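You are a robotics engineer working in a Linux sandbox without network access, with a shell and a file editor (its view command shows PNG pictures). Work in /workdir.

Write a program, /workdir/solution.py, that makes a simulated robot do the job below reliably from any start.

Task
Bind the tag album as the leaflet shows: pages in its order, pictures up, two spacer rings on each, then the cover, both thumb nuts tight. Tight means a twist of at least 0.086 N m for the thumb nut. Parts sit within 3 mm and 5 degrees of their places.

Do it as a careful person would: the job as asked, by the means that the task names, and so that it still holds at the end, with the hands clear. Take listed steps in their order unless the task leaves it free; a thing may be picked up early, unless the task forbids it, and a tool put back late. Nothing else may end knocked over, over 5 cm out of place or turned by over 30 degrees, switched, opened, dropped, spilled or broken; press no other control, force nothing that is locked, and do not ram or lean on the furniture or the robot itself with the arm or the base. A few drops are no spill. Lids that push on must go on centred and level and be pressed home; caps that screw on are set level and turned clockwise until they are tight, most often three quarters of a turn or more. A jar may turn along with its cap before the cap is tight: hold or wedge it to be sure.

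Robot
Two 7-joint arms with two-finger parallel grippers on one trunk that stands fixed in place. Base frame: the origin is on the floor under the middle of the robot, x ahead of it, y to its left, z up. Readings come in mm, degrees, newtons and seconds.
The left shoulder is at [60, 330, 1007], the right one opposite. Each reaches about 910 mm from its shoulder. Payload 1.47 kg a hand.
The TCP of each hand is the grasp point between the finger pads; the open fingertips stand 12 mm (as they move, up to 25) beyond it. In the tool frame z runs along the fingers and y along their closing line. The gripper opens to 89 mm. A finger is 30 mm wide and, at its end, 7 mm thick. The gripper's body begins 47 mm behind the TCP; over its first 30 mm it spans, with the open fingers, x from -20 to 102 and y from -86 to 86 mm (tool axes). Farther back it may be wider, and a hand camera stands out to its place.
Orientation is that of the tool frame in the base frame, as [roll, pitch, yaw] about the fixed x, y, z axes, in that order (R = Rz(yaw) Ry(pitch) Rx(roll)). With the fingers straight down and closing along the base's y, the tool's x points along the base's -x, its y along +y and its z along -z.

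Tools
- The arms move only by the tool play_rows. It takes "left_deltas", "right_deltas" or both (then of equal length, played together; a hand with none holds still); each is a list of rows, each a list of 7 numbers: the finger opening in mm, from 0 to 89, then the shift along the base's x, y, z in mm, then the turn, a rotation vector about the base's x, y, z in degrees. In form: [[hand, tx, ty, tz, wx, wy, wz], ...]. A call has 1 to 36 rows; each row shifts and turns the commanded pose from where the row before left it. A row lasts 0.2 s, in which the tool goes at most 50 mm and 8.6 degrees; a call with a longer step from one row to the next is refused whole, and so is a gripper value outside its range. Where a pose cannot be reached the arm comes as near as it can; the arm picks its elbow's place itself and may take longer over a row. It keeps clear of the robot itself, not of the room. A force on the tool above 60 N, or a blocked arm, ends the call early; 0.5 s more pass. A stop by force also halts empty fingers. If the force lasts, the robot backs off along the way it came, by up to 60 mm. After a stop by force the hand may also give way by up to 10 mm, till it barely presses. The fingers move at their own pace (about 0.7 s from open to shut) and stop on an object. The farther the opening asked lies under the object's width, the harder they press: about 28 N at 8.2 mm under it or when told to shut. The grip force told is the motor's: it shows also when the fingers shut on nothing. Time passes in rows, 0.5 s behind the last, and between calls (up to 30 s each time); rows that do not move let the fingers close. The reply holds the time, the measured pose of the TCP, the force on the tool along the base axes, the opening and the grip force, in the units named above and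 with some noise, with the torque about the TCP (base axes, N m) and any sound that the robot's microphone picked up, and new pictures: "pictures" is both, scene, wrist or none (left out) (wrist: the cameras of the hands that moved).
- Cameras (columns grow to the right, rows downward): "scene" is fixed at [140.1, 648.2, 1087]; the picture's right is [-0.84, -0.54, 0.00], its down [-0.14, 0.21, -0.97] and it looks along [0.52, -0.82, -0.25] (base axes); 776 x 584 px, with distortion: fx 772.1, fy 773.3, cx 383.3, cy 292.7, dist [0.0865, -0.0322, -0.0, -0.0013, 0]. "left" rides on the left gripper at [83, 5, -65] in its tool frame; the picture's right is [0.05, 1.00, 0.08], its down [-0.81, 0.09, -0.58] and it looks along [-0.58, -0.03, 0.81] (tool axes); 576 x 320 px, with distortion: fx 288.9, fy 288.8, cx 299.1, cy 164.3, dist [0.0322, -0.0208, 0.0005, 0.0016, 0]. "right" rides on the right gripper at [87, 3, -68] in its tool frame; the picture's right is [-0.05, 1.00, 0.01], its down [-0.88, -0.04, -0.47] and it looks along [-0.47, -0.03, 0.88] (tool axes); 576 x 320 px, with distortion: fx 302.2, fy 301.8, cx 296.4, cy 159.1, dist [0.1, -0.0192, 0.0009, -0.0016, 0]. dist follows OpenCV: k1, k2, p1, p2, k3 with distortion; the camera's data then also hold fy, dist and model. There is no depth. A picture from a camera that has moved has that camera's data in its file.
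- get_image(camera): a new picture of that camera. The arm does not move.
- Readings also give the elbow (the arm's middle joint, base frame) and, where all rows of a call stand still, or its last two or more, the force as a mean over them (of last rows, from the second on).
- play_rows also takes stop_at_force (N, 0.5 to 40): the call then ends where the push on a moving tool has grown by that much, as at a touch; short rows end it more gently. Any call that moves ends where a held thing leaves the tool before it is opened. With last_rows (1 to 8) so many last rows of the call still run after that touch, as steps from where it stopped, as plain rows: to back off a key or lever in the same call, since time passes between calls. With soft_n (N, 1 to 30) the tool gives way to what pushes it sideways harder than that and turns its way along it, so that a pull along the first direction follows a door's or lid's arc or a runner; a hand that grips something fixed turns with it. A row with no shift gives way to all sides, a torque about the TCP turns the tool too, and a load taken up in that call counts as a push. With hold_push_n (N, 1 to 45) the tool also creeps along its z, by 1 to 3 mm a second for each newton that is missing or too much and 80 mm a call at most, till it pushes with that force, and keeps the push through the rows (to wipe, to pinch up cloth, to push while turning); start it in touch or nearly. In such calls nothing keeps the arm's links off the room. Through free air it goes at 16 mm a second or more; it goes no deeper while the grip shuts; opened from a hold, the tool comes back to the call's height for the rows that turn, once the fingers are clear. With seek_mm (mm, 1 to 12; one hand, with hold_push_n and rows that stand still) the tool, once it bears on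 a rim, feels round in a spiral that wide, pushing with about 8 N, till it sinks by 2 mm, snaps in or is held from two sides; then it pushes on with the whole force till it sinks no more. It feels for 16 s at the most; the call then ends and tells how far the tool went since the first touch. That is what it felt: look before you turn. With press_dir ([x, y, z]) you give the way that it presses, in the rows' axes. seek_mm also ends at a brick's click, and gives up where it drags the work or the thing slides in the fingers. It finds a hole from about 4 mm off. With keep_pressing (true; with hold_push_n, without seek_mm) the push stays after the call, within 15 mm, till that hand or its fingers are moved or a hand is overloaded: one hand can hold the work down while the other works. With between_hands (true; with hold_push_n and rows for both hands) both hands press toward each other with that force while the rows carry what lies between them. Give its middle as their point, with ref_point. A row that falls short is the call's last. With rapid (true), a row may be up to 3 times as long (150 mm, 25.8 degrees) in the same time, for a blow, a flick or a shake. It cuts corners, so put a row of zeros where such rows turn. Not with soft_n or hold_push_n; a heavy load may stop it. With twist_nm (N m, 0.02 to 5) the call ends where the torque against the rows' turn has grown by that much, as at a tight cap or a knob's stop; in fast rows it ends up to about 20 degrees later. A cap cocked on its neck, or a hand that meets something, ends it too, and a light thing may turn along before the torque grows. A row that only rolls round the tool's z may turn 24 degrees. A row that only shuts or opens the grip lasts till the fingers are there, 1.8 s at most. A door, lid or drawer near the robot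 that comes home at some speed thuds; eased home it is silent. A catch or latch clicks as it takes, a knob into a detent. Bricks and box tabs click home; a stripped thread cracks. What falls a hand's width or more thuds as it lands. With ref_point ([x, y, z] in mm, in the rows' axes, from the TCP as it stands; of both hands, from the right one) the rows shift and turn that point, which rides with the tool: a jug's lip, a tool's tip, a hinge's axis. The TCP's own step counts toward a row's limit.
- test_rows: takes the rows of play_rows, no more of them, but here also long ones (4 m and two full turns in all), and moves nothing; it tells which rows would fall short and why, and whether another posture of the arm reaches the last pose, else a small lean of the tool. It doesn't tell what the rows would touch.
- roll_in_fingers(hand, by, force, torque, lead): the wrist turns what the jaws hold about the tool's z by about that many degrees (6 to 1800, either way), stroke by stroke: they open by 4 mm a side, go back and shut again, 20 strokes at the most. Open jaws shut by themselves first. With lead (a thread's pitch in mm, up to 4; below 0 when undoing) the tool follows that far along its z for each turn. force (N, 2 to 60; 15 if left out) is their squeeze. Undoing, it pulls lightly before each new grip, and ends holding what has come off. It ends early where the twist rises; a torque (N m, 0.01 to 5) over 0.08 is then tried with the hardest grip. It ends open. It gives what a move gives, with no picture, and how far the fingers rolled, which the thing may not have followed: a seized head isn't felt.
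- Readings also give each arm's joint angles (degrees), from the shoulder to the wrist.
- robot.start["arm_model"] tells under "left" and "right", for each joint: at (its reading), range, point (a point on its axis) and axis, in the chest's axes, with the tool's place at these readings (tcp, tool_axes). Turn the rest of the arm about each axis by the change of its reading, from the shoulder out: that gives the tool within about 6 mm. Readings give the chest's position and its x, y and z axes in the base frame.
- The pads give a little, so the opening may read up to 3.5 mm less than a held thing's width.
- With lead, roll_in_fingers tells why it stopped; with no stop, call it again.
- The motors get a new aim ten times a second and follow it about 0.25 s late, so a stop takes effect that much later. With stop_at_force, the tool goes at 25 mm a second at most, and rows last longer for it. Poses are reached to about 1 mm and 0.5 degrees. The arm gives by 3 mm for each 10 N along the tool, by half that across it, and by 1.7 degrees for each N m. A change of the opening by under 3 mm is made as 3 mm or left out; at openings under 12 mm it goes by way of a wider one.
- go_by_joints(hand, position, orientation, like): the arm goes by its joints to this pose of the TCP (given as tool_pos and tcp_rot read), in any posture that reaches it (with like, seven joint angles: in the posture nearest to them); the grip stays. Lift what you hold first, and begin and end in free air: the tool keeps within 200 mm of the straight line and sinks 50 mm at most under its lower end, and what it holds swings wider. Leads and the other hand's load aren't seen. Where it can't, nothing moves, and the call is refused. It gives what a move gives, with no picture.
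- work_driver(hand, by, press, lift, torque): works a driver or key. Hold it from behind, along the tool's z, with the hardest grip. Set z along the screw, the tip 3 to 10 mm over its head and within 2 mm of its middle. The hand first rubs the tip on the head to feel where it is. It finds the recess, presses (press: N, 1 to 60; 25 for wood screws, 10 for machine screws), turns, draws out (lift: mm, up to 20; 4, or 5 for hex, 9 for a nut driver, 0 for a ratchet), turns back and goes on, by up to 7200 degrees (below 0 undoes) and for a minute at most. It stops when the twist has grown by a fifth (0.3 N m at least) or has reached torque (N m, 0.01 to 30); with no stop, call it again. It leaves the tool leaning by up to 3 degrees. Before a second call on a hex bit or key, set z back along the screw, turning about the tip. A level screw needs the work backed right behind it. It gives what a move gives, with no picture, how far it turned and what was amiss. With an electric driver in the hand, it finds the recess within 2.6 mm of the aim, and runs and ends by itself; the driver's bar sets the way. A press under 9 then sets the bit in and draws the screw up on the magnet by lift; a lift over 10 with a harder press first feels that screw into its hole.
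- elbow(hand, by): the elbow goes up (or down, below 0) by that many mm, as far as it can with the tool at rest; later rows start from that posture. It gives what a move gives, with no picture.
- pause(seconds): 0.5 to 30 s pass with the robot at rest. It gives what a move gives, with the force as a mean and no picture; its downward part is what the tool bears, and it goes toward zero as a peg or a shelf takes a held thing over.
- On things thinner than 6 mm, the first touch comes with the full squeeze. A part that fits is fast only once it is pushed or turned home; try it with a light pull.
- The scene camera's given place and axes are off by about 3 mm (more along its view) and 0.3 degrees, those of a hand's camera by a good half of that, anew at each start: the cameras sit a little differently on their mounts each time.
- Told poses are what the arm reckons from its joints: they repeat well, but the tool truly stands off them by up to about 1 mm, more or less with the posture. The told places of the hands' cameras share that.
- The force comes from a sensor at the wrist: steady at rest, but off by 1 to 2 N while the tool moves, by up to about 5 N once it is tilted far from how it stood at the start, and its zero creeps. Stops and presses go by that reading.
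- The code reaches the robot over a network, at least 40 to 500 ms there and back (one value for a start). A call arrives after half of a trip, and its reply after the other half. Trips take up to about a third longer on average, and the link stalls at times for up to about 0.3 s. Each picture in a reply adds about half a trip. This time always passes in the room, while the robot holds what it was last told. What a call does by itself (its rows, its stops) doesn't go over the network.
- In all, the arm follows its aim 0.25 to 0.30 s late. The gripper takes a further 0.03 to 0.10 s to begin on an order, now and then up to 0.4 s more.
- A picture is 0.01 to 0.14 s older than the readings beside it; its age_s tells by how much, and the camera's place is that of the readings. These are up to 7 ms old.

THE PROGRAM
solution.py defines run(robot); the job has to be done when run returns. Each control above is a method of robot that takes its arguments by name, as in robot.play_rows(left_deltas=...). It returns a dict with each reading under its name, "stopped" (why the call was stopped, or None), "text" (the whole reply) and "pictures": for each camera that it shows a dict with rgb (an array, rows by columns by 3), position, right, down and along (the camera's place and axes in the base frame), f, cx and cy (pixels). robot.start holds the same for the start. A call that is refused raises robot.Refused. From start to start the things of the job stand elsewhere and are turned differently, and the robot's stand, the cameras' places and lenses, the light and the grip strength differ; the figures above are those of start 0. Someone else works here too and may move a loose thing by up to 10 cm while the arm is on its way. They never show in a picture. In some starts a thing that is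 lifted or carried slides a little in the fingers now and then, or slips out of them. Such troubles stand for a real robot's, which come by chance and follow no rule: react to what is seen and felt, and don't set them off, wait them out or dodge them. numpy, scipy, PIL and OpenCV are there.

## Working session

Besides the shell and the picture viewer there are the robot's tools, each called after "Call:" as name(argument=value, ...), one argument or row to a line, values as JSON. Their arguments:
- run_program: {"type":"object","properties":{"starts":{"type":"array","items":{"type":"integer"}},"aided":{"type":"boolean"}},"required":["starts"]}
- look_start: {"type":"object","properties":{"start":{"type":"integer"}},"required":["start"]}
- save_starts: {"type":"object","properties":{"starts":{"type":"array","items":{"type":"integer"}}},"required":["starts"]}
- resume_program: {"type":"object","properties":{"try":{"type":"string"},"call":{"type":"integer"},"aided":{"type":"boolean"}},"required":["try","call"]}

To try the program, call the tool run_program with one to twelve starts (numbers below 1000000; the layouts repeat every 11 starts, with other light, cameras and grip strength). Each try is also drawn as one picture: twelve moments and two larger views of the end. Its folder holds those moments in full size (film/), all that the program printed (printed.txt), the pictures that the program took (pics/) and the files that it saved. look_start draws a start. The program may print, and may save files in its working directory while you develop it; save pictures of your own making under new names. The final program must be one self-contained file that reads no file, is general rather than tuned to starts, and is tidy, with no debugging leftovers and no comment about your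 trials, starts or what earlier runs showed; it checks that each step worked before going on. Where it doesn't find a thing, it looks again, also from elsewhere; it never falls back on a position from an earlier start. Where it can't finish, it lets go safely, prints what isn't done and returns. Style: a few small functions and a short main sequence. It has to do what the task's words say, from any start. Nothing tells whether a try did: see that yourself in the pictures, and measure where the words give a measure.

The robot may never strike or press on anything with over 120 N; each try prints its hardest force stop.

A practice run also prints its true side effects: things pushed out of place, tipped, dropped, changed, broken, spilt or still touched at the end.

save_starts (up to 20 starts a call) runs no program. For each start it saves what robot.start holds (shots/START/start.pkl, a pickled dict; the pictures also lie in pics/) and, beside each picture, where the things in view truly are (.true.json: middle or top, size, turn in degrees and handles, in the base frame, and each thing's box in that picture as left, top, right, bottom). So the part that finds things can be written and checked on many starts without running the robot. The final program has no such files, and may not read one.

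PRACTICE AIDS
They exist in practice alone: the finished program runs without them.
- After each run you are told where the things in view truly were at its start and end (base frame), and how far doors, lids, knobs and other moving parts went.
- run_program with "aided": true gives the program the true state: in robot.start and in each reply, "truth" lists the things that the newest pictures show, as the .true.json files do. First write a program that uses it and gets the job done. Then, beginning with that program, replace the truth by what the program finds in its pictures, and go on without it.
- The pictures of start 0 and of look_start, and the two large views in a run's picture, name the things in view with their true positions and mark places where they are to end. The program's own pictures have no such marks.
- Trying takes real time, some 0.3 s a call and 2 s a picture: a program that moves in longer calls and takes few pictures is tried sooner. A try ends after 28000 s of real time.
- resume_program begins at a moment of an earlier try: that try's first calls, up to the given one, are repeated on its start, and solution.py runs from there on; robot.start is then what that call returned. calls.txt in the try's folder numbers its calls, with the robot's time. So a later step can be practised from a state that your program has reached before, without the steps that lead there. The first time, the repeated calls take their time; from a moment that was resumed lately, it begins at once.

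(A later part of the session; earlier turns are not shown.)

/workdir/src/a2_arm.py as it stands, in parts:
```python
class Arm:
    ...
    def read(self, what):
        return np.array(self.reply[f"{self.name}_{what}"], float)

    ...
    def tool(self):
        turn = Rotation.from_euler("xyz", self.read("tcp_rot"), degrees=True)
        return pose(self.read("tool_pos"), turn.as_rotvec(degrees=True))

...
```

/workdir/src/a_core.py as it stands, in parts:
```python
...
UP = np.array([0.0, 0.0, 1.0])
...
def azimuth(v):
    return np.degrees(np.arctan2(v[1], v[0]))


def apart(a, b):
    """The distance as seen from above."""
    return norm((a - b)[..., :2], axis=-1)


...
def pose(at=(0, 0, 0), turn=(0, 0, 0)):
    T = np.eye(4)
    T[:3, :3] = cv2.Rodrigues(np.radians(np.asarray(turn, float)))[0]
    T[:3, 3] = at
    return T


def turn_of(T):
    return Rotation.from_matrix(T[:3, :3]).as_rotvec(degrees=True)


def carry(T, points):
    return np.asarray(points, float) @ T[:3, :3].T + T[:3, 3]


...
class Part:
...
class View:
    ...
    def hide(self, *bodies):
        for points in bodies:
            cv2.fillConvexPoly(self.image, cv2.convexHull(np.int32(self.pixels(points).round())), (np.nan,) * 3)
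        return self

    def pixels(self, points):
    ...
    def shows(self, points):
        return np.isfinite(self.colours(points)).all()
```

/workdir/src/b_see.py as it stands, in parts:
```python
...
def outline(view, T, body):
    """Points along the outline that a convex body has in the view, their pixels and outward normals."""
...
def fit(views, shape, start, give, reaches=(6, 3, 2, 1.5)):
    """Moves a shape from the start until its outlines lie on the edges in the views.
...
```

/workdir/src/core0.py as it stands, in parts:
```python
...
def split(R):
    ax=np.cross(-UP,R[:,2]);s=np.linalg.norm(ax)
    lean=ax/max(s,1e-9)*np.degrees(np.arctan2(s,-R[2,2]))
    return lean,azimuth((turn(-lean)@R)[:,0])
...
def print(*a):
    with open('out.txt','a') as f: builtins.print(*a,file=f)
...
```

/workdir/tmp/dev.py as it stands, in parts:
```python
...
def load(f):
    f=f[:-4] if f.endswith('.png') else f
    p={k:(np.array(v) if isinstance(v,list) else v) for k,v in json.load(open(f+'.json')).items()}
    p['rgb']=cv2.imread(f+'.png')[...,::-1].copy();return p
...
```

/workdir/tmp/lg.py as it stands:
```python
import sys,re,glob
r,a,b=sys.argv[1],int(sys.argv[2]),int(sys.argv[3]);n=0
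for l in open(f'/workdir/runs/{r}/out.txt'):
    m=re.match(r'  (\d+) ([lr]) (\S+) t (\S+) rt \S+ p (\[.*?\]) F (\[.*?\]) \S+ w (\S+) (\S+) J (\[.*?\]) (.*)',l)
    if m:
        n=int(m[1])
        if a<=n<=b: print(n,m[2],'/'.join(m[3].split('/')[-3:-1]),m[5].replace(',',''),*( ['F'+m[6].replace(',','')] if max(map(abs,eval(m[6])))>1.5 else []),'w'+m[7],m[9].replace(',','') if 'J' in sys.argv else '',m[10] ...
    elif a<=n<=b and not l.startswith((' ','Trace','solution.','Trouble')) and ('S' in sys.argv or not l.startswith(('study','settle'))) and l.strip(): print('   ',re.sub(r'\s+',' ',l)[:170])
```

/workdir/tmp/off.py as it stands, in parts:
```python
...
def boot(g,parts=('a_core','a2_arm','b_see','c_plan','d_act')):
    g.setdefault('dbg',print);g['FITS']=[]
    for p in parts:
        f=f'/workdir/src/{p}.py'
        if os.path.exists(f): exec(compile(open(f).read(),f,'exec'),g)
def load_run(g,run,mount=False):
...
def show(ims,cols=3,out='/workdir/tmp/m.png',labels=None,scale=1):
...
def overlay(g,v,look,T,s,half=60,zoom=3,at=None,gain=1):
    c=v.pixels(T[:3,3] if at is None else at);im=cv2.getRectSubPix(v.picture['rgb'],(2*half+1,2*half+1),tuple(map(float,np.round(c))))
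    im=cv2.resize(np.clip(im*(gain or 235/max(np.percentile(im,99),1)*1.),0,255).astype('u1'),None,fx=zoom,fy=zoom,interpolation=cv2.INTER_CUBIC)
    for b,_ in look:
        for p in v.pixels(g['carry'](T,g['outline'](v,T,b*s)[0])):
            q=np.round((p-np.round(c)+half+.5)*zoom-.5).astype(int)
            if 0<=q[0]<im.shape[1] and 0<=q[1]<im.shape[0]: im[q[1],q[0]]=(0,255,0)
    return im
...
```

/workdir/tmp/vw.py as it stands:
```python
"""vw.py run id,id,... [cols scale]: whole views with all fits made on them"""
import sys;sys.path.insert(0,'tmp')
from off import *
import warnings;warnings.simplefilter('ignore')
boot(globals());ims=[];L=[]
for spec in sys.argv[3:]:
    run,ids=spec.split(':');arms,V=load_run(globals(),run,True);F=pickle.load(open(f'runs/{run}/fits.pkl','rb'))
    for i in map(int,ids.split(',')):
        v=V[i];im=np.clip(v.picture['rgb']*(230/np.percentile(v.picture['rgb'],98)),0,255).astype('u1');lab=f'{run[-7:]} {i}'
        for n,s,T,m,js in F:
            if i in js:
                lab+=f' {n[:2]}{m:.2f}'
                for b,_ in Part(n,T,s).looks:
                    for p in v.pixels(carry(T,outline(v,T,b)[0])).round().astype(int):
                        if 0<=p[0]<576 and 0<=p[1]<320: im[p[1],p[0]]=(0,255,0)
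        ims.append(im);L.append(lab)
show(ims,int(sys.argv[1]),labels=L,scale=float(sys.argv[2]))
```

View /workdir/tmp/m.png

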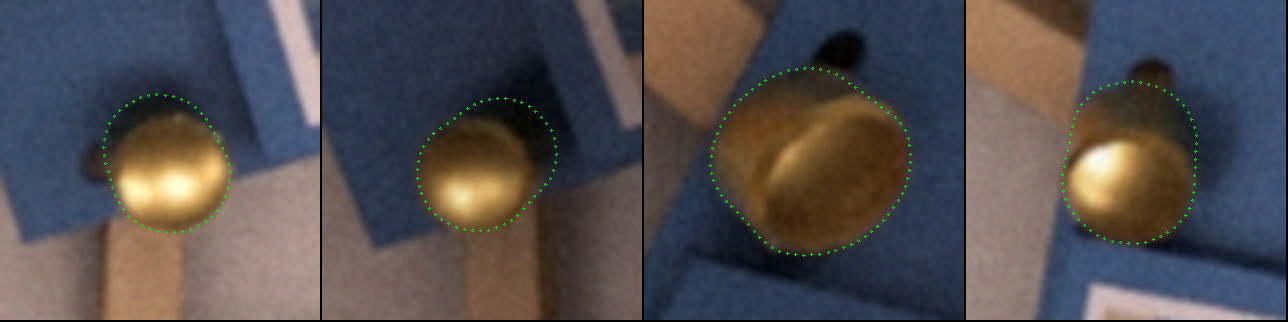

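```bash
cd /workdir && python tmp/lg.py 023_start24 106 128 | grep -v 'rise\|look' | cut -c1-150; python tmp/lg.py 023_start24 203 205 J; echo; python tmp/lg.py 023_start47 58 74 | grep -v 'rise\|look' | cut -c1-150; echo;  python tmp/lg.py 023_start27 44 46 | cut -c1-150;python tmp/lg.py 023_start27 100 101 | cut -c1-150
```

```text
    refit blue page 1.0 [ 0.09 -0.33 0.33] [ 0.24 -2.25 0. ] [49] [740.21 47.63 794.42] 
    THREAD blue page [1.1 0. 0. ] 13.0 
107 l probe/settle [738.2 63.5 815.3] w50.9  
108 l probe/settle [738.7 63.8 812.4] F[0.7 -0.6 3.9] w50.9  
109 l probe/settle [738.7 64.3 812.3] F[-0.1 -0.2 5.3] w50.9  
110 l probe/settle [739.4 64.2 810.8] F[-0.1 -0.6 5.3] w50.9  
111 l probe/settle [739.3 64.4 810.7] F[0.7 -1.0 3.9] w50.9  
112 l probe/feel [739.0 64.9 806.3] w50.9  STOP row
    refit blue page 1.0 [ 0.08 -0. -0.9 ] [ 0.46 -8.08 0.07] [50] [737.94 47.45 789.79] 
    THREAD blue page [0.55 0.95 0. ] 14.0 
114 l probe/settle [738.7 65.6 813.5] F[0.1 -0.5 2.1] w50.9  
115 l probe/settle [738.9 65.0 810.3] F[0.5 -0.7 3.5] w50.9  
116 l probe/feel [738.9 65.2 808.9] F[0.6 -0.3 1.6] w50.9  STOP row
    refit blue page 1.0 [-0.06 0.46 -0.14] [-0. -2.26 0.13] [51] [738. 45.97 794.74] 
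    THREAD blue page [-0.55 0.95 0. ] 13.4 
118 l probe/settle [739.6 64.0 813.8] F[0.1 -0.4 1.8] w50.9  
119 l probe/settle [739.9 64.3 809.3] w50.9  
120 l probe/settle [740.2 64.5 809.0] F[0.2 -0.4 1.8] w50.9  
121 l probe/feel [740.1 64.9 796.9] F[0.0 -0.3 1.7] w50.9  
    refit blue page 1.0 [ 0.23 0.01 -0.22] [ 0.03 -0.16 -0.01] [52] [739.61 45.82 782.89] 
    THREAD blue page [-1.1 0. 0. ] -1.1 
    lower 24.378243652207516 22.378243652207516 [-0.71 -0. 37.54] 
123 l lower_home/feel [740.3 64.9 775.4] F[0.5 -0.6 3.5] w50.9  
124 l lower_home/release [739.9 65.2 774.1] F[0.5 -0.3 2.3] w60.0  
    refit blue page 1.0 [-3.48 0.94 4.18] [ 0.75 -1.43 1.72] [53, 54] [737.03 46.51 749.53] 
    BOUND blue page [0.6 3.43 4.28] [ 0.75 -1.43 1.72] 
    TROUBLE the blue page does not sit in its place 
    <run_path>.Trouble: the blue page does not sit in its place 
203 r study/look [624.0 -102.6 825.1] w60.0 [9 30 14 106 -10 35 3] 
204 r study/look [565.1 -29.8 824.9] w60.0 [18 26 14 111 -13 33 14] 
    read_nut [610.07 -66.09 738.25] [0. 0. 1.] -0.2296178965507503 
    refit nut 0.88 [0.02 0.02 0.12] [0. 0. 0.] [109, 110] [610.09 -66.08 738.37] 
    plan nut [610. -66. 738.] left 0.1 [0. 0. 0.1 0. ] G [ 0. 0. 22.] [5. 0.] 0 post [63. 64. 38.] [39. 72. 20.] gap 2.5 28.5 tilt 0 
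205 r study/look [859.0 -33.7 835.4] w60.0 [19 81 8 23 -12 42 6]  !!right hand out of reach, approached as far as the arm can: row 11 (row 11: the arm is stretched; short by 19.0 mm and 0.0 degrees)
    TROUBLE the right arm was stopped on its way 
    <run_path>.Trouble: the right arm was stopped on its way 

58 l take/grasp [601.8 381.4 774.8] w58.0  
59 l fetch/take [601.6 381.1 789.7] w58.0  
    refit blue page 1.0 [ 0.16 0.07 -0.09] [ 0.07 -0.09 0.03] [39] [636.85 107.1 847.19] 
    refit back cover 1.0 [-0.21 -0.69 -0.55] [ 0.81 0.24 -0.07] [38, 39] [736. 99.64 761.41] 
    posts 0.6470588235294118 [ 0.15 0.33 -0.05] [720.18 165.98 817.58] 103.87546957341424 [0.85 0.32] 
62 l probe/settle [736.2 100.8 844.7] w58.0  
63 l probe/settle [736.0 100.8 840.5] w58.0  
64 l probe/settle [736.4 102.5 840.1] w58.0  
65 l probe/settle [736.0 102.9 840.6] w58.0  
66 l probe/settle [735.7 102.6 841.5] w58.0  
67 l probe/feel [736.0 102.9 830.1] F[-0.7 1.6 2.0] w58.0  
    refit blue page 1.0 [0.19 0.19 0.01] [-0.17 -0.25 -0.03] [40] [736.42 100.34 812.02] 
    THREAD blue page 0 0.7 
    lower 38.419578706775496 36.419578706775496 [ 0.33 -0.11 45.24] 
69 l lower_home/feel [734.5 102.5 827.3] w58.0  STOP row
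70 l lower_home/release [735.2 102.5 827.7] w67.2  
    refit blue page 0.56 [ 2.31 -8.53 5.67] [ 0.49 -11.29 0.73] [41, 42] [738.03 91.21 772.46] 
    TROUBLE the blue page is not on the posts 
    <run_path>.Trouble: the blue page is not on the posts 

44 r fetch/take [563.6 -361.0 788.3] w56.0  
45 r study/look [623.8 -83.4 862.9] w56.0  
46 r study/look [718.1 -26.6 863.0] w56.0  
    refit blue page 1.0 [-0.08 -0.14 0.38] [-0.08 -0.09 0.01] [35] [717.52 -20.62 844.61] 
    refit back cover 0.44 [-0.05 -0.75 0.05] [-0.5 -0.04 0.02] [34, 35] [733.47 -87.53 759.39] 
    TROUBLE the back cover is not where it should be 
    <run_path>.NotThere: the back cover is not where it should be 
100 r study/look [624.0 -82.6 861.9] w56.0  
101 r study/look [718.0 -26.6 862.2] w56.0  
    refit blue page 1.0 [-0.37 0.33 -0.33] [ 0.1 -0.12 -0.04] [67] [717.34 -20.07 842.34] 
    refit back cover 0.47 [ 0.04 -0.52 -0.36] [-0.09 -0.44 0.13] [66, 67] [733.72 -87.24 758.88] 
    TROUBLE the back cover is not where it should be 
    <run_path>.NotThere: the back cover is not where it should be 
```

```bash
cd /workdir && python tmp/lg.py 023_start24 88 106 | grep -v 'rise\|look' | cut -c1-150; python tmp/vw.py 3 0.8 023_start24:46,48,53 023_start47:41 023_start27:34,35
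```

```text
88 l reach/feel [683.2 334.3 765.6] w60.0  
89 l take/grasp [683.1 334.2 765.6] w50.9  
90 l fetch/take [683.0 334.4 781.3] w50.9  
    refit blue page 1.0 [-0.01 -0.34 0.37] [-0.14 0.16 -0.15] [47] [620.7 102.84 824.54] 
    refit back cover 0.89 [ 2.4 -0.87 -5.71] [-1.43 1.13 -0.87] [46, 47] [740.84 44.65 740.62] 
    posts 0.6042780748663101 [0.78 0.27 0.01] [743.5 106.12 788.53] 86.14595817120019 [-1.31 1.48] 
93 l probe/settle [739.8 58.7 817.5] w50.9  
94 l probe/settle [740.0 59.1 815.2] F[0.8 -0.6 3.9] w50.9  
95 l probe/settle [739.2 59.0 814.2] F[0.3 -0.5 4.5] w50.9  
96 l probe/settle [740.1 58.5 814.8] F[0.3 -0.3 4.3] w50.9  
97 l probe/settle [738.8 58.6 813.8] F[0.7 -0.6 4.4] w50.9  
98 l probe/feel [739.5 58.8 801.9] F[-0.1 0.2 4.8] w50.9  
    refit blue page 1.0 [-0.18 0.62 -1.32] [ 0.53 -13.77 0.11] [48] [738.34 46.77 778.75] 
    THREAD blue page 0 8.8 
100 l probe/settle [739.2 64.1 815.0] w50.9  
101 l probe/settle [739.8 65.0 811.8] F[0.8 -0.6 4.0] w50.9  
102 l probe/settle [739.9 63.2 811.7] F[0.5 -0.2 1.8] w50.9  
103 l probe/settle [740.0 63.4 811.6] F[0.4 -0.3 1.7] w50.9  
104 l probe/settle [740.4 63.6 812.4] F[0.6 -0.2 1.6] w50.9  
105 l probe/feel [740.7 63.7 811.3] F[0.2 -0.4 2.2] w50.9  STOP row
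    refit blue page 1.0 [ 0.09 -0.33 0.33] [ 0.24 -2.25 0. ] [49] [740.21 47.63 794.42] 
    THREAD blue page [1.1 0. 0. ] 13.0 
```

View /workdir/tmp/m.png

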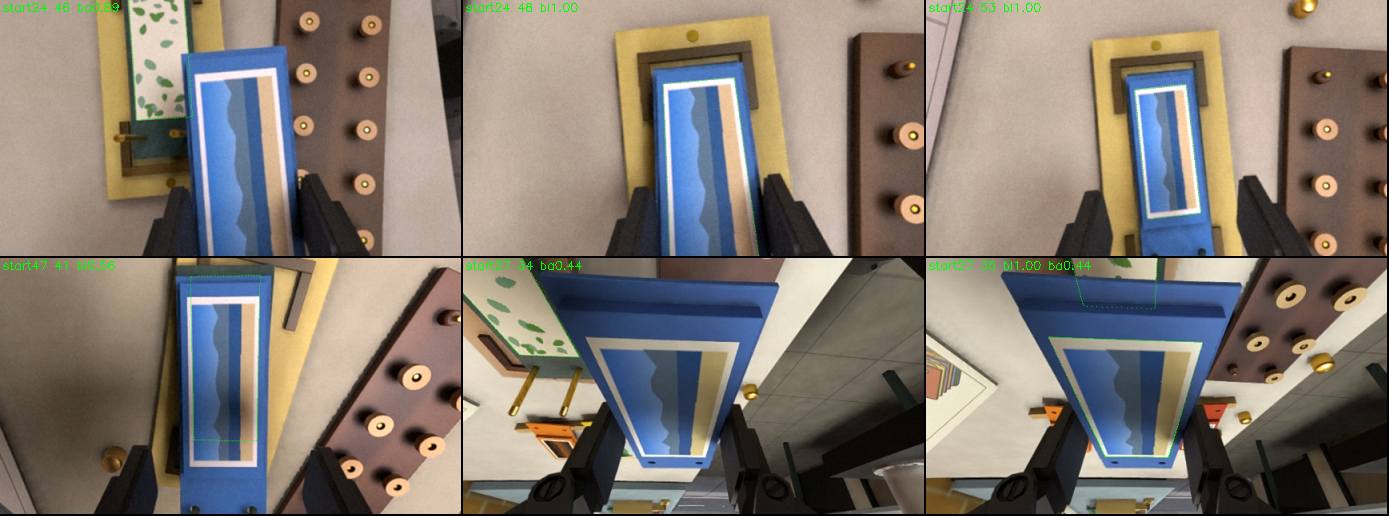

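```bash
cd /workdir && cat tmp/off.py | head -60; cat > tmp/t54.py <<'E'
import glob,re,sys,numpy as np
num=lambda s:np.array(list(map(float,s.split())))
for pat in ('021','022','023'):
  R={0:[],1:[]}
  for r in sorted(glob.glob(f'runs/{pat}*')):
    L=open(r+'/out.txt').read().split('\n');zs=[]
    for i,l in enumerate(L):
        if l.startswith('posts'):
            card=L[i-2].startswith('refit');b=re.findall(r'\[(.*?)\]',l);zs.append((card,num(b[1])[2],*num(b[2]),float(re.search(r' (\d\.\d+) ',L[i-1])[1])))
    if len(zs)<3: continue
    zs=np.array(zs);zs[:,1]-=np.median(zs[:,1])
    for z in zs: R[int(z[0])].append(z[1:])
  for k,v in R.items():
    v=np.array(v);print(pat,'card' if k else 'round',len(v),'z',np.percentile(abs(v[:,0]),[50,90,99,100]).round(1),'tilt',np.percentile(np.hypot(v[:,1],v[:,2]),[50,90,99,100]).round(1),'m',np.percentile(v[:,3],[0,2,10]).round(2))
E
python tmp/t54.py
```

```text
"""offline loader: exec the source parts, rebuild the Views of a run"""
import glob,pickle,json,os,sys,time
import numpy as np, cv2
np.set_printoptions(precision=2,suppress=True,linewidth=220)
def boot(g,parts=('a_core','a2_arm','b_see','c_plan','d_act')):
    g.setdefault('dbg',print);g['FITS']=[]
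    for p in parts:
        f=f'/workdir/src/{p}.py'
        if os.path.exists(f): exec(compile(open(f).read(),f,'exec'),g)
def load_run(g,run,mount=False):
    run=run if run.startswith('/') else f'/workdir/runs/{run}'
    D=pickle.load(open(f'{run}/views.pkl','rb'))
    class FA(g['Arm']):
        tool=None;width=None
        def __init__(s,n): s.name=n;s.side=1 if n=='left' else -1;s.mount_error=np.eye(4);s.shoulder=np.array([60,330*s.side,1007.])
    arms={n:FA(n) for n in('left','right')}
    files={n:sorted(glob.glob(f'{run}/pics/*_{n}.png'),key=lambda f:int(os.path.basename(f).split('_')[0])) for n in arms}
    V=[]
    for i,d in enumerate(D):
        a=arms[d['arm']];a.tool=d['tool'];a.width=d['width']
        p=dict(d['picture']);f=files[a.name][p.get('index',0)];p['rgb']=cv2.imread(f)[...,::-1].copy()
        if mount: a.mount_error=d['mount_error']
        v=g['View'](a,p);v.tag=d['tag'];v.id=i;v.truth=d['truth'];v.call=d['call'];v.file=f;v.width=d['width'];V.append(v)
        a.mount=np.linalg.inv(a.tool)@v.told
    return arms,V
def truth(st):
    out={}
    for f in glob.glob(f'/workdir/shots/{st}/pics/*.true.json'):
        for t in json.load(open(f))['things']: out[(t['name'],tuple(np.round(t['centre'])))]=t
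    return list(out.values())
def show(ims,cols=3,out='/workdir/tmp/m.png',labels=None,scale=1):
    L=[]
    for k,im in enumerate(ims):
        im=np.nan_to_num(np.asarray(im,'f4'))
        if im.ndim==2: im=np.dstack([im]*3)
        im=np.clip(im,0,255).astype('u1')[...,::-1].copy()
        if scale!=1: im=cv2.resize(im,None,fx=scale,fy=scale,interpolation=cv2.INTER_CUBIC if scale>1 else cv2.INTER_AREA)
        if labels is not None: cv2.putText(im,str(labels[k]),(2,11),0,.4,(0,255,0))
        L.append(im)
    h=max(i.shape[0] for i in L)+2;w=max(i.shape[1] for i in L)+2
    L=[np.pad(i,((0,h-i.shape[0]),(0,w-i.shape[1]),(0,0))) for i in L]
    while len(L)%cols: L.append(L[0]*0)
    cv2.imwrite(out,np.vstack([np.hstack(L[i:i+cols]) for i in range(0,len(L),cols)]))
def load_st(g,st):
    run=f'010_start{st}' if st<11 else f'012_start{st}'
    arms,V=load_run(g,run);CAL=pickle.load(open('/workdir/tmp/cal.pkl','rb'))
    for a in arms.values(): a.mount_error=CAL[run,a.name]
    T=truth(st%11);s=np.mean([t['size'][0]/(155 if 'page' in t['name'] else 159) for t in T if t['name']!='spacer ring'])
    return arms,V,T,s
def overlay(g,v,look,T,s,half=60,zoom=3,at=None,gain=1):
    c=v.pixels(T[:3,3] if at is None else at);im=cv2.getRectSubPix(v.picture['rgb'],(2*half+1,2*half+1),tuple(map(float,np.round(c))))
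    im=cv2.resize(np.clip(im*(gain or 235/max(np.percentile(im,99),1)*1.),0,255).astype('u1'),None,fx=zoom,fy=zoom,interpolation=cv2.INTER_CUBIC)
    for b,_ in look:
        for p in v.pixels(g['carry'](T,g['outline'](v,T,b*s)[0])):
            q=np.round((p-np.round(c)+half+.5)*zoom-.5).astype(int)
            if 0<=q[0]<im.shape[1] and 0<=q[1]<im.shape[0]: im[q[1],q[0]]=(0,255,0)
    return im
def bench_of(g,st):
    arms,V,T,s=load_st(g,st)
    b=g['Bench'].__new__(g['Bench']);A=g['Arm'];g['Arm']=lambda r,n:arms[n];b.__init__(None);g['Arm']=A
021 round 87 z [0.2 0.7 3.5 4.1] tilt [0.5 1.  7.1 7.2] m [0.84 0.88 0.95]
021 card 43 z [0.6 1.4 1.8 1.8] tilt [0.4 0.8 1.2 1.3] m [0.89 0.9  0.96]
022 round 130 z [0.2 0.9 1.8 3. ] tilt [0.6 1.2 1.8 3.2] m [0.74 0.84 0.95]
022 card 65 z [0.4 1.6 2.6 2.7] tilt [0.5 0.9 1.4 1.5] m [0.89 0.91 0.95]
023 round 80 z [0.3 0.6 2.3 6.7] tilt [0.7 1.  1.7 3.4] m [1. 1. 1.]
023 card 54 z [0.5 0.9 1.2 1.3] tilt [0.5 0.8 1.  1. ] m [0.82 0.94 0.98]
```

```bash
cd /workdir && cat > tmp/t55.py <<'E'
import glob,re,sys,numpy as np
num=lambda s:np.array(list(map(float,s.split())))
for r in sorted(glob.glob(f'runs/02[123]*')):
    L=open(r+'/out.txt').read().split('\n');zs=[]
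    for i,l in enumerate(L):
        if l.startswith('posts'):
            b=re.findall(r'\[(.*?)\]',l);zs.append((num(b[1])[2],np.hypot(*num(b[2])),re.sub(' +',' ',L[i-1])))
    m=np.median([z[0] for z in zs])
    for z,t,l in zs:
        if abs(z-m)>2.2 or t>2: print(r[5:],round(z-m,1),round(t,1),l[6:-22])
E
python tmp/t55.py
```

```text
021_start1 -4.1 6.5 front cover 0.96 [-0.11 -0.64 -0.34] [ 2.8 -4.61 -0.67] [239, 240] 
021_start1 -3.4 7.2 front cover 1.0 [1.94 0.59 0.69] [ 0.78 -0.31 -1.71] [242, 243] 
021_start1 -2.4 7.1 front cover 1.0 [-0.32 1.39 -1.12] [ 3.96 -4.75 -1.32] [320, 321]
022_start12 3.0 3.2 yellow page 0.79 [ 1.08 -6.32 2.65] [-2.97 -0.7 -0.02] [98, 99]
022_start12 -2.7 0.3 yellow page 0.99 [ 0.72 -1.04 -2.19] [-0.44 0.45 0.1 ] [142, 143]
022_start13 2.3 0.6 blue page 0.91 [-0.94 1.09 1.89] [-0.08 -0.53 0.69] [65, 66]
022_start17 -2.6 0.3 blue page 1.0 [-0.65 -0.21 -2.57] [-0.72 0.08 0.17] [57, 58] 
023_start22 6.7 3.4 front cover 1.0 [0.31 0.15 0.13] [-0.17 -0.2 -0.09] [235, 236] [ 
```

```bash
cd /workdir && cat > tmp/t56.py <<'E'
import sys;sys.path.insert(0,'tmp')
from off import *
boot(globals())
arms,V=load_run(globals(),'023_start24',True);F=pickle.load(open('runs/023_start24/fits.pkl','rb'))
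vs=[V[46],V[47]]
n,s,T,m,js=[f for f in F if f[4]==[47]][0];hold=inv(vs[1].tool)@T
for v in vs: v.hide(carry(v.tool@hold,Part(n,T,s).body*1.03))
B=[f for f in F if f[4]==[46,47]][0][2]
S=pose((738.44,45.5,746.3),UP*87)
p=Part('back cover',S,s)
for st in (0,-7,7):
  for re_ in ((5,3,3),(14,9,5,3,3),(5,3,2,1.5),(14,9,5,3,2,1.5)):
    T,m,_=fit(vs,p.looks,S@pose((st,0,0)),(4,4,4,3,3,3),re_);print(st,re_,T[:3,3],turn_of(inv(S)@T),round(m,2))
ims=[]
for v in vs:
    im=np.nan_to_num(v.image).astype('u1')
    for T,c in ((B,(0,255,0)),(S,(255,0,0))):
        for q in v.pixels(carry(T,outline(v,T,p.looks[0][0])[0])).round().astype(int):
            if 0<=q[0]<576 and 0<=q[1]<320: im[q[1],q[0]]=c
    ims.append(im)
show(ims,2,scale=1.3)
E
python tmp/t56.py; grep -a '^stock' runs/023_start24/out.txt | cut -c1-100
```

```text
0 (5, 3, 3) [740.82  44.64 740.64] [-1.38  1.39 -0.84] 0.89
0 (14, 9, 5, 3, 3) [740.82  44.64 740.64] [-1.38  1.38 -0.83] 0.88
0 (5, 3, 2, 1.5) [741.29  44.31 739.74] [-1.84  1.36 -0.82] 0.81
0 (14, 9, 5, 3, 2, 1.5) [741.29  44.22 739.75] [-1.83  1.52 -0.9 ] 0.82
-7 (5, 3, 3) [740.43  32.58 740.16] [-1.66  0.66 -0.44] 0.84
-7 (14, 9, 5, 3, 3) [740.82  44.59 740.64] [-1.37  1.4  -0.84] 0.88
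-7 (5, 3, 2, 1.5) [740.29  32.44 740.33] [-1.55  0.26 -0.23] 0.78
-7 (14, 9, 5, 3, 2, 1.5) [741.32  44.12 739.69] [-1.86  1.52 -0.9 ] 0.81
7 (5, 3, 3) [741.76  50.4  739.49] [-2.04  0.88 -0.56] 0.83
7 (14, 9, 5, 3, 3) [740.8   44.66 740.68] [-1.37  1.37 -0.83] 0.89
7 (5, 3, 2, 1.5) [741.76  50.99 739.53] [-2.01  0.5  -0.36] 0.78
7 (14, 9, 5, 3, 2, 1.5) [741.27  44.4  739.8 ] [-1.83  1.25 -0.77] 0.8
stock 0.9498335105882195 733.255150827528 {'back cover': array([738.44,  45.52, 746.34]), 'front cov
stock 0.9498335105882195 733.255150827528 {'front cover': array([ 752.76, -249.9 ,  744.92]), 'blue 
stock 0.9498335105882195 733.255150827528 {'front cover': array([ 752.51, -249.76,  745.14]), 'blue 
stock 0.9498335105882195 733.255150827528 {'front cover': array([ 752.77, -249.81,  744.93]), 'blue 
stock 0.9498335105882195 733.255150827528 {'front cover': array([ 752.79, -250.06,  745.33]), 'blue 
stock 0.9498335105882195 733.255150827528 {'front cover': array([ 752.72, -249.88,  745.23]), 'blue 
```

View /workdir/tmp/m.png

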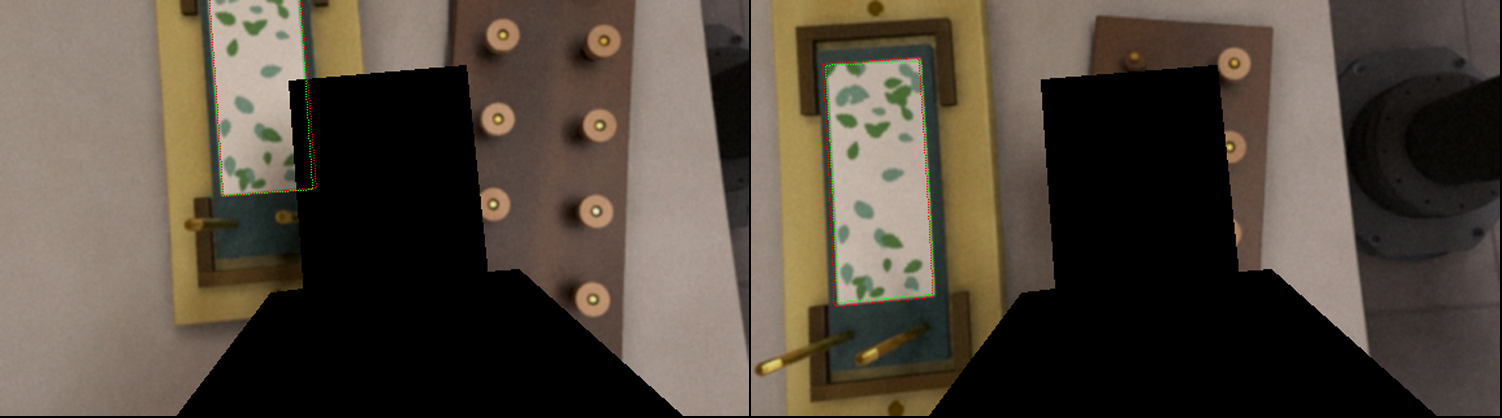

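```bash
cd /workdir && cat > tmp/t57.py <<'E'
import sys;sys.path.insert(0,'tmp')
from off import *
boot(globals())
for r in sorted(glob.glob('runs/02[23]*')):
    run=r[5:];arms,V=load_run(globals(),run,True);F=pickle.load(open(r+'/fits.pkl','rb'))
    k=[i for i,f in enumerate(F) if f[0]=='back cover'][0];vs=[V[i] for i in F[k][4]]
    n,s,T,m,js=F[k-1];hold=inv(vs[1].tool)@T
    for v in vs: v.hide(carry(v.tool@hold,Part(n,T,s).body*1.03))
    B=F[k][2];p=Part('back cover',B,s)
    T,m,sc=fit(vs,p.looks,B,(4,4,4,3,3,3,.03),(5,3,2,1.5))
    pg=[f for f in F[k:] if f[0]=='blue page' and len(f[4])==2 and apart(f[2][:3,3],B[:3,3])<5][0]
    zs=float(open(r+'/out.txt').read().split("'back cover': array([")[1].split(']')[0].split(',')[2]);z0=pg[2][2,3]-5*s
    print(run,round(s,3),'survey',round(zs-z0,1),'fit',round(B[2,3]-z0,1),'free',round(T[2,3]-z0,1),round(sc,3),round(m,2),'single',[round(fit([v],p.looks,B,(4,4,4,0,0,3),(5,3,2,1.5))[0][2,3]-z0,1) for v in vs],'base',(vs[0].eye-vs[1].eye).round(),[v.picture['age_s'] for v in vs])
E
python tmp/t57.py | sed 's/np.float64//g'; python tmp/lg.py 023_start24 90 92 S | head -5
```

```text
022_start11 1.009 survey -0.7 fit -0.1 free 0.6 0.994 1.0 single [(-0.5), (-0.3)] base [47. 39. -0.] [0.083, 0.093]
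022_start12 1.067 survey -1.8 fit 0.1 free 0.7 0.986 0.88 single [(0.4), (-0.0)] base [-23.  98.   0.] [0.072, 0.102]
022_start13 0.951 survey 0.5 fit -0.1 free 0.2 0.992 0.95 single [(0.2), (-0.4)] base [-10.  63.  -0.] [0.016, 0.029]
022_start14 1.087 survey 1.3 fit 0.0 free 0.5 0.989 1.0 single [(-2.3), (-0.1)] base [129.  79.   0.] [0.029, 0.035]
022_start15 1.005 survey 0.9 fit 0.4 free 0.4 1.0 1.0 single [(-0.1), (0.6)] base [35. 44.  0.] [0.042, 0.043]
022_start16 1.051 survey 0.4 fit 0.5 free 0.6 0.992 0.99 single [(0.6), (-0.0)] base [-38. -85.   0.] [0.04, 0.023]
022_start17 1.004 survey 1.2 fit 0.6 free 1.1 0.997 1.0 single [(0.2), (0.4)] base [34. 60. -0.] [0.022, 0.039]
022_start19 1.046 survey -3.1 fit -0.7 free 0.3 0.992 1.0 single [(-0.8), (-1.2)] base [-22. -69.   1.] [0.026, 0.02]
022_start20 0.984 survey -0.4 fit -0.8 free -0.8 0.999 0.95 single [(-0.8), (-1.1)] base [ 38. -71.  -1.] [0.031, 0.043]
022_start21 1.033 survey -1.3 fit -0.8 free -0.7 0.999 0.93 single [(-0.8), (-0.8)] base [-17.  75.  -0.] [0.018, 0.029]
022_start7 1.014 survey -0.6 fit 0.1 free 0.1 1.0 1.0 single [(0.2), (0.1)] base [ 61. -42.  -0.] [0.024, 0.034]
023_start22 1.011 survey 0.2 fit 0.6 free 1.4 0.996 1.0 single [(0.4), (0.5)] base [49. 63. -0.] [0.076, 0.097]
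023_start23 1.067 survey 0.7 fit -0.8 free -0.9 0.999 0.9 single [(-0.8), (-1.5)] base [-79.  54.   0.] [0.039, 0.03]
023_start24 0.95 survey 1.6 fit -4.2 free -5.0 1.025 0.93 single [(-2.7), (-2.6)] base [67. 42.  1.] [0.106, 0.087]
023_start26 1.005 survey 0.1 fit -0.6 free -1.1 1.005 0.98 single [(-0.5), (-0.4)] base [32. 86.  0.] [0.026, 0.042]
023_start27 1.047 survey 0.2 fit 0.2 free 0.5 0.993 0.43 single [(0.2), (-1.0)] base [-94. -57.  -0.] [0.032, 0.037]
023_start28 1.006 survey -0.4 fit -0.2 free -0.1 1.0 1.0 single [(-0.6), (-0.1)] base [36. 68.  0.] [0.03, 0.046]
023_start29 1.014 survey 0.3 fit -0.4 free -0.9 1.005 1.0 single [(-0.2), (-0.3)] base [  7. -68.   0.] [0.026, 0.042]
023_start30 1.039 survey 0.0 fit -0.7 free -1.5 1.005 1.0 single [(-0.4), (-0.9)] base [-23. -69.  -0.] [0.016, 0.016]
023_start31 0.984 survey -0.3 fit -0.3 free -0.4 0.997 0.97 single [(-0.2), (-0.4)] base [ 38. -46.  -0.] [0.014, 0.035]
023_start32 1.037 survey -0.7 fit -0.1 free 0.2 0.994 0.97 single [(0.3), (-0.2)] base [-10.  49.   1.] [0.034, 0.03]
023_start47 1.084 survey -18.1 fit -18.7 free -18.6 0.998 1.0 single [(-18.7), (-18.7)] base [ 1. 70. -0.] [0.04, 0.022]
90 l fetch/take [683.0 334.4 781.3] w50.9  
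    study [-0.35 -0.3 1. ] [-0.65 -0.75 1. ] 4.137224081123009 
91 l study/look [688.6 156.2 844.5] w50.9  
92 l study/look [621.2 114.3 843.9] w50.9  
    refit blue page 1.0 [-0.01 -0.34 0.37] [-0.14 0.16 -0.15] [47] [620.7 102.84 824.54] 
```

```bash
cd /workdir && cat > tmp/t58.py <<'E'
import sys;sys.path.insert(0,'tmp')
from off import *
boot(globals())
for run in ('022_start13','023_start24'):
    arms,V=load_run(globals(),run,True);F=pickle.load(open(f'runs/{run}/fits.pkl','rb'))
    print(run,[a.mount_error[:3,3] for a in arms.values()])
    print(open(f'runs/{run}/out.txt').read().split('stock')[1][:90])
    for f in [f for f in F if f[0] in('back cover','blue page') and len(f[4])==2][:7]: print(f[0],V[f[4][0]].arm.name,f[4],f[2][:3,3],f[2][:2,2]*57.3,round(azimuth(f[2][:3,0]),1))
    B=[f for f in F if f[0]=='back cover'][0];p=Part('back cover',B[2],B[1])
    for v in V[2:46]:
        if v.shows(carry(B[2],p.looks[0][0])):
            T,m,_=fit([v],p.looks,pose(B[2][:3,3],UP*azimuth(B[2][:3,0])),(4,4,4,0,0,3),(9,5,3,2,1.5))
            if run[-2:]=='24':print('  ',v.id,v.arm.name[0],T[:3,3],round(azimuth(T[:3,0]),1),round(m,2))
E
python tmp/t58.py
```

```text
022_start13 [array([-0.97,  0.37, -0.37]), array([-2.49, -0.32,  0.96])]
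 0.9511229572993384 733.0797580142955 {'back cover': array([738.08,  43.95, 745.58]), 'fro
blue page left [44, 45] [686.3  322.18 745.17] [0.26 0.18] 109.3
back cover left [46, 47] [737.67  43.77 744.96] [0.72 0.02] 86.9
blue page left [49, 50] [737.83  44.42 749.86] [ 0.17 -0.12] 87.0
blue page left [53, 54] [738.52  44.54 749.83] [-0.14 -0.17] 87.0
blue page left [59, 60] [738.28  44.71 749.6 ] [-0.03 -0.03] 87.1
blue page right [65, 66] [737.34  45.79 751.49] [-0.13 -0.55] 87.8
023_start24 [array([-0.65,  0.52, -0.7 ]), array([-0.09, -0.04,  0.59])]
 0.9498335105882195 733.255150827528 {'back cover': array([738.44,  45.52, 746.34]), 'fron
blue page left [44, 45] [686.55 323.8  745.78] [ 0.35 -0.07] 109.4
back cover left [46, 47] [740.84  44.65 740.62] [-1.31  1.48] 86.1
blue page left [53, 54] [737.03  46.51 749.53] [-0.63  0.01] 87.9
blue page left [83, 84] [737.1   46.56 749.47] [-0.62  0.05] 87.9
blue page left [139, 140] [737.11  46.48 749.77] [-0.49 -0.1 ] 87.9
blue page left [169, 170] [736.86  46.71 750.34] [-0.3  -0.14] 87.9
blue page left [199, 200] [737.12  46.68 750.09] [-0.43 -0.07] 87.9
   11 l [738.69  45.47 745.65] 87.0 0.99
   12 l [739.31  45.2  746.25] 87.1 0.99
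   13 l [738.86  45.32 745.06] 87.0 0.99
   24 r [738.31  46.66 744.22] 87.0 1.0
   25 r [738.09  46.31 744.06] 87.1 0.99
   34 r [738.6   46.47 744.27] 87.0 0.95
```

```bash
cd /workdir && cat > tmp/t59.py <<'E'
import sys;sys.path.insert(0,'tmp')
from off import *
boot(globals())
run='023_start24';arms,V=load_run(globals(),run,True);F=pickle.load(open(f'runs/{run}/fits.pkl','rb'))
for xy in ((620,33),(628,72),(636,112),(573,43),(582,82)):
    p=Part('ring',pose((*xy,750.5)),.95)
    for ids in ((46,),(47,),(48,),(53,)):
        vs=[V[i] for i in ids]
        T,m,_=fit(vs,p.looks,p.pose,(4,4,0),(5,3,2,1.5))
        if m>.7: print(xy,ids,(T-p.pose)[:2,3],end='; ')
    print()
S=pose((738.8,45.3,745.3),UP*87);p=Part('back cover',S,.9498);ims=[]
for v in (V[46],V[47]):
    for c in carry(S,p.looks[0][0]):
        u=v.pixels(c)
        if 0<u[0]<576 and 0<u[1]<320: ims.append(overlay(globals(),v,p.looks,S,1,30,4,at=c))
show(ims,6)
E
python tmp/t59.py; grep -a '^  9[12] ' runs/023_start24/out.txt
```

```text
(620, 33) (46,) [ 0.92 -0.57]; (620, 33) (48,) [-0.31 -0.77]; (620, 33) (53,) [-0.26 -0.82]; 
(628, 72) (46,) [ 1.16 -0.04]; (628, 72) (48,) [-0.12 -0.2 ]; (628, 72) (53,) [-0.08 -0.22]; 
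(636, 112) (46,) [ 1.36 -0.4 ]; 
(573, 43) (46,) [ 1.32 -0.95]; (573, 43) (47,) [ 0.04 -0.69]; 
(582, 82) (46,) [ 0.55 -0.33]; 
  91 l aim_at_posts/study/look/play t 211.2 rt 3.2 p [688.6, 156.2, 844.5] F [0.5, -0.3, 1.2] -0.05 w 50.9 18.7 J [-1, 42, 11, 82, 28, 57, -102] 
  92 l aim_at_posts/study/look/play t 213.3 rt 2.3 p [621.2, 114.3, 843.9] F [0.7, -0.4, 0.9] -0.07 w 50.9 19.7 J [1, 31, 14, 101, 32, 48, -102] 
```

View /workdir/tmp/m.png

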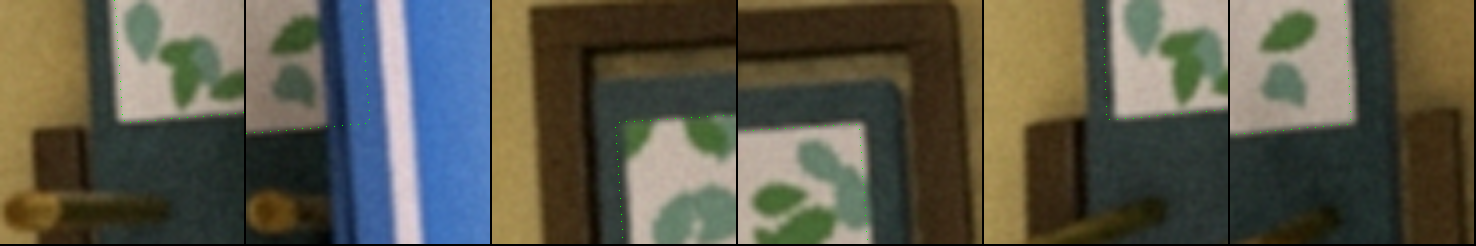

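```bash
cd /workdir && python tmp/lg.py 023_start32 152 171 | grep -v 'rise\|look\|settle\|refit' | cut -c1-110; echo; python tmp/lg.py 023_start28 300 314 | grep -v 'rise\|look\|settle\|refit' | cut -c1-110; echo; python tmp/lg.py 023_start22 560 700 | grep  'THREAD\|seat\|front' | cut -c1-130 | grep -v probe | head -24
```

```text
152 l take/grasp [632.8 111.8 772.4] w16.5  
153 l fetch/take [632.3 111.9 787.8] w16.5  
    posts 0.6387963336447011 [-0.6 0.53 -0.03] [721.86 150.76 801.56] 96.12535499805554 [ 0.65 -0.51] 
159 l probe/feel [704.3 148.2 821.7] w16.5  STOP row
    THREAD ring 0 3.9 
165 l probe/feel [703.5 149.1 815.2] F[-0.7 0.1 2.3] w16.5  
    THREAD ring [1.1 0. 0. ] -2.7 
    lower 32.72386163122815 30.723861631228147 [ 0.77 0.31 38.52] 
166 l lower_home/feel [703.4 149.2 814.2] w16.5  STOP row
167 l lower_home/release [703.5 149.3 814.5] w25.2  
    BOUND ring [-0.07 0.43 4.61] [-0. -0. 0.] 
    TROUBLE the ring does not sit in its place 
    <run_path>.Trouble: the ring does not sit in its place 

300 l reach/feel [599.6 2.2 784.7] w24.4  
301 l take/grasp [599.6 2.2 784.9] w15.1  
302 l fetch/take [599.5 2.9 800.3] w15.1  
    posts 0.42467295566451885 [-0.18 -0.26 -0.01] [732.54 44.65 809.78] 89.57044119841655 [-0.21 -0.63] 
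308 l probe/feel [751.0 44.0 826.0] w15.1  
    THREAD ring 0 -3.4 
    lower 18.459899856497827 16.459899856497827 [-0.23 -0.02 22.87] 
309 l lower_home/feel [751.4 43.9 809.8] w15.1  
310 l lower_home/release [751.3 43.9 810.0] w23.9  
    BOUND ring [-0.66 -0.4 3.67] [-0. 0. -0.] 
    TROUBLE the ring does not sit in its place 
    <run_path>.Trouble: the ring does not sit in its place 

    stock 1.0113694852791546 741.9052592151717 {'front cover': array([ 712.1 , -157.48, 795.78]), 'red page': array([ 710.87, -158
    refit front cover 1.0 [0.56 0.83 3.25] [ 0.38 -2.85 -0.4 ] [225, 226] [ 711.12 -157.81 795.82] 
    BOUND front cover [ 0.91 -0.48 3.24] [ 0.38 -2.85 -0.4 ] 
    refit front cover 1.0 [0.31 0.15 0.13] [-0.17 -0.2 -0.09] [235, 236] [ 711.43 -157.66 795.95] 
    THREAD nut (4.5, 0, 0) -3.1 
    THREAD nut 0 -3.7 
    THREAD nut [1.1 0. 0. ] -3.5 
    THREAD nut [0.55 0.95 0. ] -3.7 
    THREAD nut [-0.55 0.95 0. ] -3.4 
    THREAD nut [-1.1 0. 0. ] -3.5 
    THREAD nut [-0.55 -0.95 0. ] -2.8 
    THREAD nut [ 0.55 -0.95 0. ] -3.8 
    THREAD nut [1.82 1.05 0. ] -2.9 
    THREAD nut [0. 2.1 0. ] -3.1 
    THREAD nut [-1.82 1.05 0. ] -3.4 
    THREAD nut [-1.82 -1.05 0. ] -2.8 
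    THREAD nut [-0. -2.1 0. ] -3.3 
    THREAD nut [ 1.82 -1.05 0. ] -3.0 
685 r fetch/seat_nut [738.3 -97.8 829.8] F[-2.1 -0.9 5.6] w16.8  
686 r seat_nut/release [738.3 -97.9 829.9] w25.5  
```

```bash
cd /workdir && python tmp/lg.py 023_start32 110 158 | grep 'refit' | cut -c1-110; python tmp/lg.py 023_start28 258 306 | grep 'refit' | cut -c1-110; cat > tmp/t60.py <<'E'
import sys;sys.path.insert(0,'tmp')
from off import *
boot(globals());ims=[];L=[]
for spec in sys.argv[1:]:
    run,ids,at=spec.split(':');arms,V=load_run(globals(),run,True);at=np.array(at.split(','),float)
    for i in map(int,ids.split(',')): ims.append(overlay(globals(),V[i],[],pose(at),1,45,2,gain=0));L.append(f'{run[-2:]} {i}')
show(ims,8,labels=L)
E
python tmp/t60.py 023_start32:76,77,80,81:703,149,780 023_start28:117,118,121,122:751,44,790
```

```text
    refit ring 0.29 [-0.5 -0.8 -0.27] [-0. 0. 0.] [76, 77] [702.85 149.35 752.06] 
    refit ring 1.0 [0.42 0.15 0.25] [0. 0. 0.] [78, 79] [632.48 111.91 750.3 ] 
    refit blue page 1.0 [-0.05 -0.28 0.75] [ 0.37 -1.24 -0.11] [80, 81] [728.62 87.2 752.21] 
    refit ring 0.41 [-0.88 -0.6 18.98] [-0. -0. -0.] [117, 118] [749.57 44.72 794.96] 
    refit ring 1.0 [-0.43 -0.46 -0.89] [0. 0. 0.] [119, 120] [599.29 3.25 759.32] 
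    refit purple page 1.0 [-0.17 -0.24 1.16] [ 0.19 -0.45 -0.03] [121, 122] [731.98 -17.86 775.3 ] 
```

View /workdir/tmp/m.png

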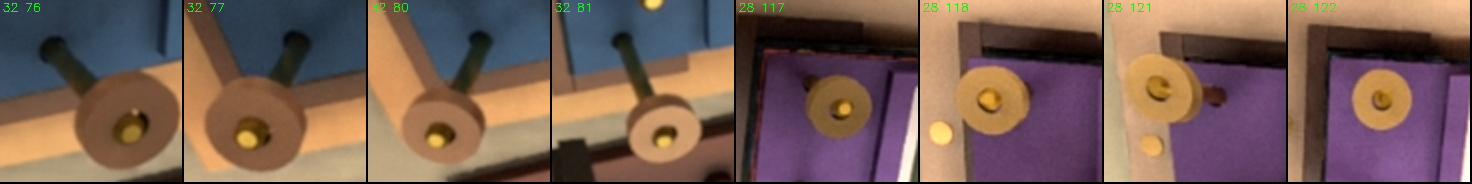

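```bash
cd /workdir && python tmp/lg.py 023_start47 228 300 | grep -v 'rise\|look\|settle\|park' | cut -c1-165 | head -48
```

```text
231 l probe/feel [740.3 172.7 832.6] F[-0.5 0.3 2.1] w16.1  
    THREAD ring 0 -2.8 
    lower 30.091356361081125 28.091356361081125 [-0.07 -0.72 33.21] 
232 l lower_home/feel [740.2 172.6 832.6] w16.1  STOP row
233 l lower_home/release [740.2 172.6 832.6] w25.3  
    refit ring 0.82 [-0.32 -0.33 0.08] [-0. 0. 0.] [106, 107] [739.29 172.37 775.88] 
    BOUND ring [-0.24 0.39 0.08] [-0. 0. 0.] 
    plan ring [600. 221. 761.] left 0.0 [0. 0. 0. 0.] G [ 0. 0. 23.] [0. 0.] 0 post [172. 54. 11.] [55. 76. 15.] gap 4.5 29.2 tilt 0 
    refit ring 0.99 [-0.22 -0.25 0.08] [0. 0. 0.] [108, 109] [599.82 220.91 761.19] 
242 l reach/feel [599.9 220.4 783.8] w25.3  
243 l take/grasp [599.8 220.4 783.9] w16.1  
244 l fetch/take [599.7 220.4 799.1] w16.1  
    refit orange page 1.0 [-0.07 0.01 -0.27] [-0. 0.18 0.03] [110, 111] [737.16 102.39 774.07] 
    posts 0.5606585015190972 [-0.46 -0.33 -0.08] [720.73 168.07 817.33] 104.14527392740794 [-0.08 0.27] 
251 l probe/feel [702.0 163.6 830.1] w16.1  
    THREAD ring 0 -3.9 
    lower 24.930931283078962 22.930931283078962 [ 0.12 -0.09 32.11] 
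252 l lower_home/feel [701.6 163.4 808.0] w16.1  
253 l lower_home/release [701.5 163.5 807.9] w25.3  
    refit ring 0.85 [-0.31 0.25 0.43] [0. 0. 0.] [112, 113] [701.78 163.41 775.72] 
    BOUND ring [0.32 0.23 0.44] [0. 0. 0.] 
    plan purple page [ 707. -220. 758.] right 12.2 [0.4 8.6 3.2 2.4] G [-34. 2. 19.] [30. 7.] 4 post [ 29. 88. 103.] [ 8. 68. 93.] gap 1.9 17.6 tilt 7 
    plan purple page [ 707. -220. 758.] right 1.5 [0. 0. 1.5 0. ] G [-16. -0. 22.] [25. -0.] 0 post [ 64. 73. 106.] [33. 51. 23.] gap 9.2 2.6 tilt 0 
    NUTMOVE relay 
    refit purple page 1.0 [-0.02 -0.51 0.18] [ 0.26 -0.28 -0.03] [114, 115] [ 707.07 -220.26 757.68] 
266 r reach/feel [703.2 -204.1 779.5] w66.7  
267 r take/grasp [703.1 -204.1 779.8] w58.0  
268 r ready_card/take [702.8 -204.5 794.7] w58.0  
269 r ready_card/set_down [736.8 65.7 821.6] w58.0  
270 r set_down/feel [737.0 65.8 807.6] w58.0  STOP row
271 r ready_card/set_down [737.0 65.8 807.6] w58.0  
272 r set_down/release [736.5 66.0 808.2] w67.2  
    refit purple page 1.0 [ 0.24 -0.35 -3.51] [-0.13 -0.1 0.13] [116, 117] [753.39 69.57 782. ] 
    plan purple page [753. 70. 782.] left 6.7 [1.2 2. 3.5 0.8] G [38. 2. 15.] [15. 7.] 2 post [19. 62. 36.] [ 28. 82. 128.] gap 6.9 21.7 tilt 4 
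    refit purple page 1.0 [-0.14 0.55 -0.88] [ 0.03 0.17 -0.23] [118, 119] [753.25 70.12 781.11] 
284 l reach/feel [790.5 81.6 796.6] w66.5  
285 l take/grasp [790.5 81.6 796.8] w58.0  
286 l fetch/take [790.1 81.2 811.3] w58.0  
    refit purple page 0.77 [-2.18 7.39 -0.33] [ 0.03 -0.03 0.18] [121] [641.49 72.24 856. ] 
    refit orange page 1.0 [-0.78 -0.24 0.39] [-0.18 -0.61 0.04] [120, 121] [736.38 102.15 774.46] 
    posts 0.47587737376555733 [-0.69 0.08 0.02] [719.55 167. 818.54] 104.15784435871291 [-0.11 -0.37] 
294 l probe/feel [726.3 132.5 835.6] w58.0  STOP row
    refit purple page 0.84 [ 0.18 0.37 -0.04] [ 0.63 -0.26 -0.55] [122] [735.73 102.08 822.28] 
    THREAD purple page 0 5.7 
300 l probe/feel [726.3 132.6 835.9] w58.0  STOP row
```

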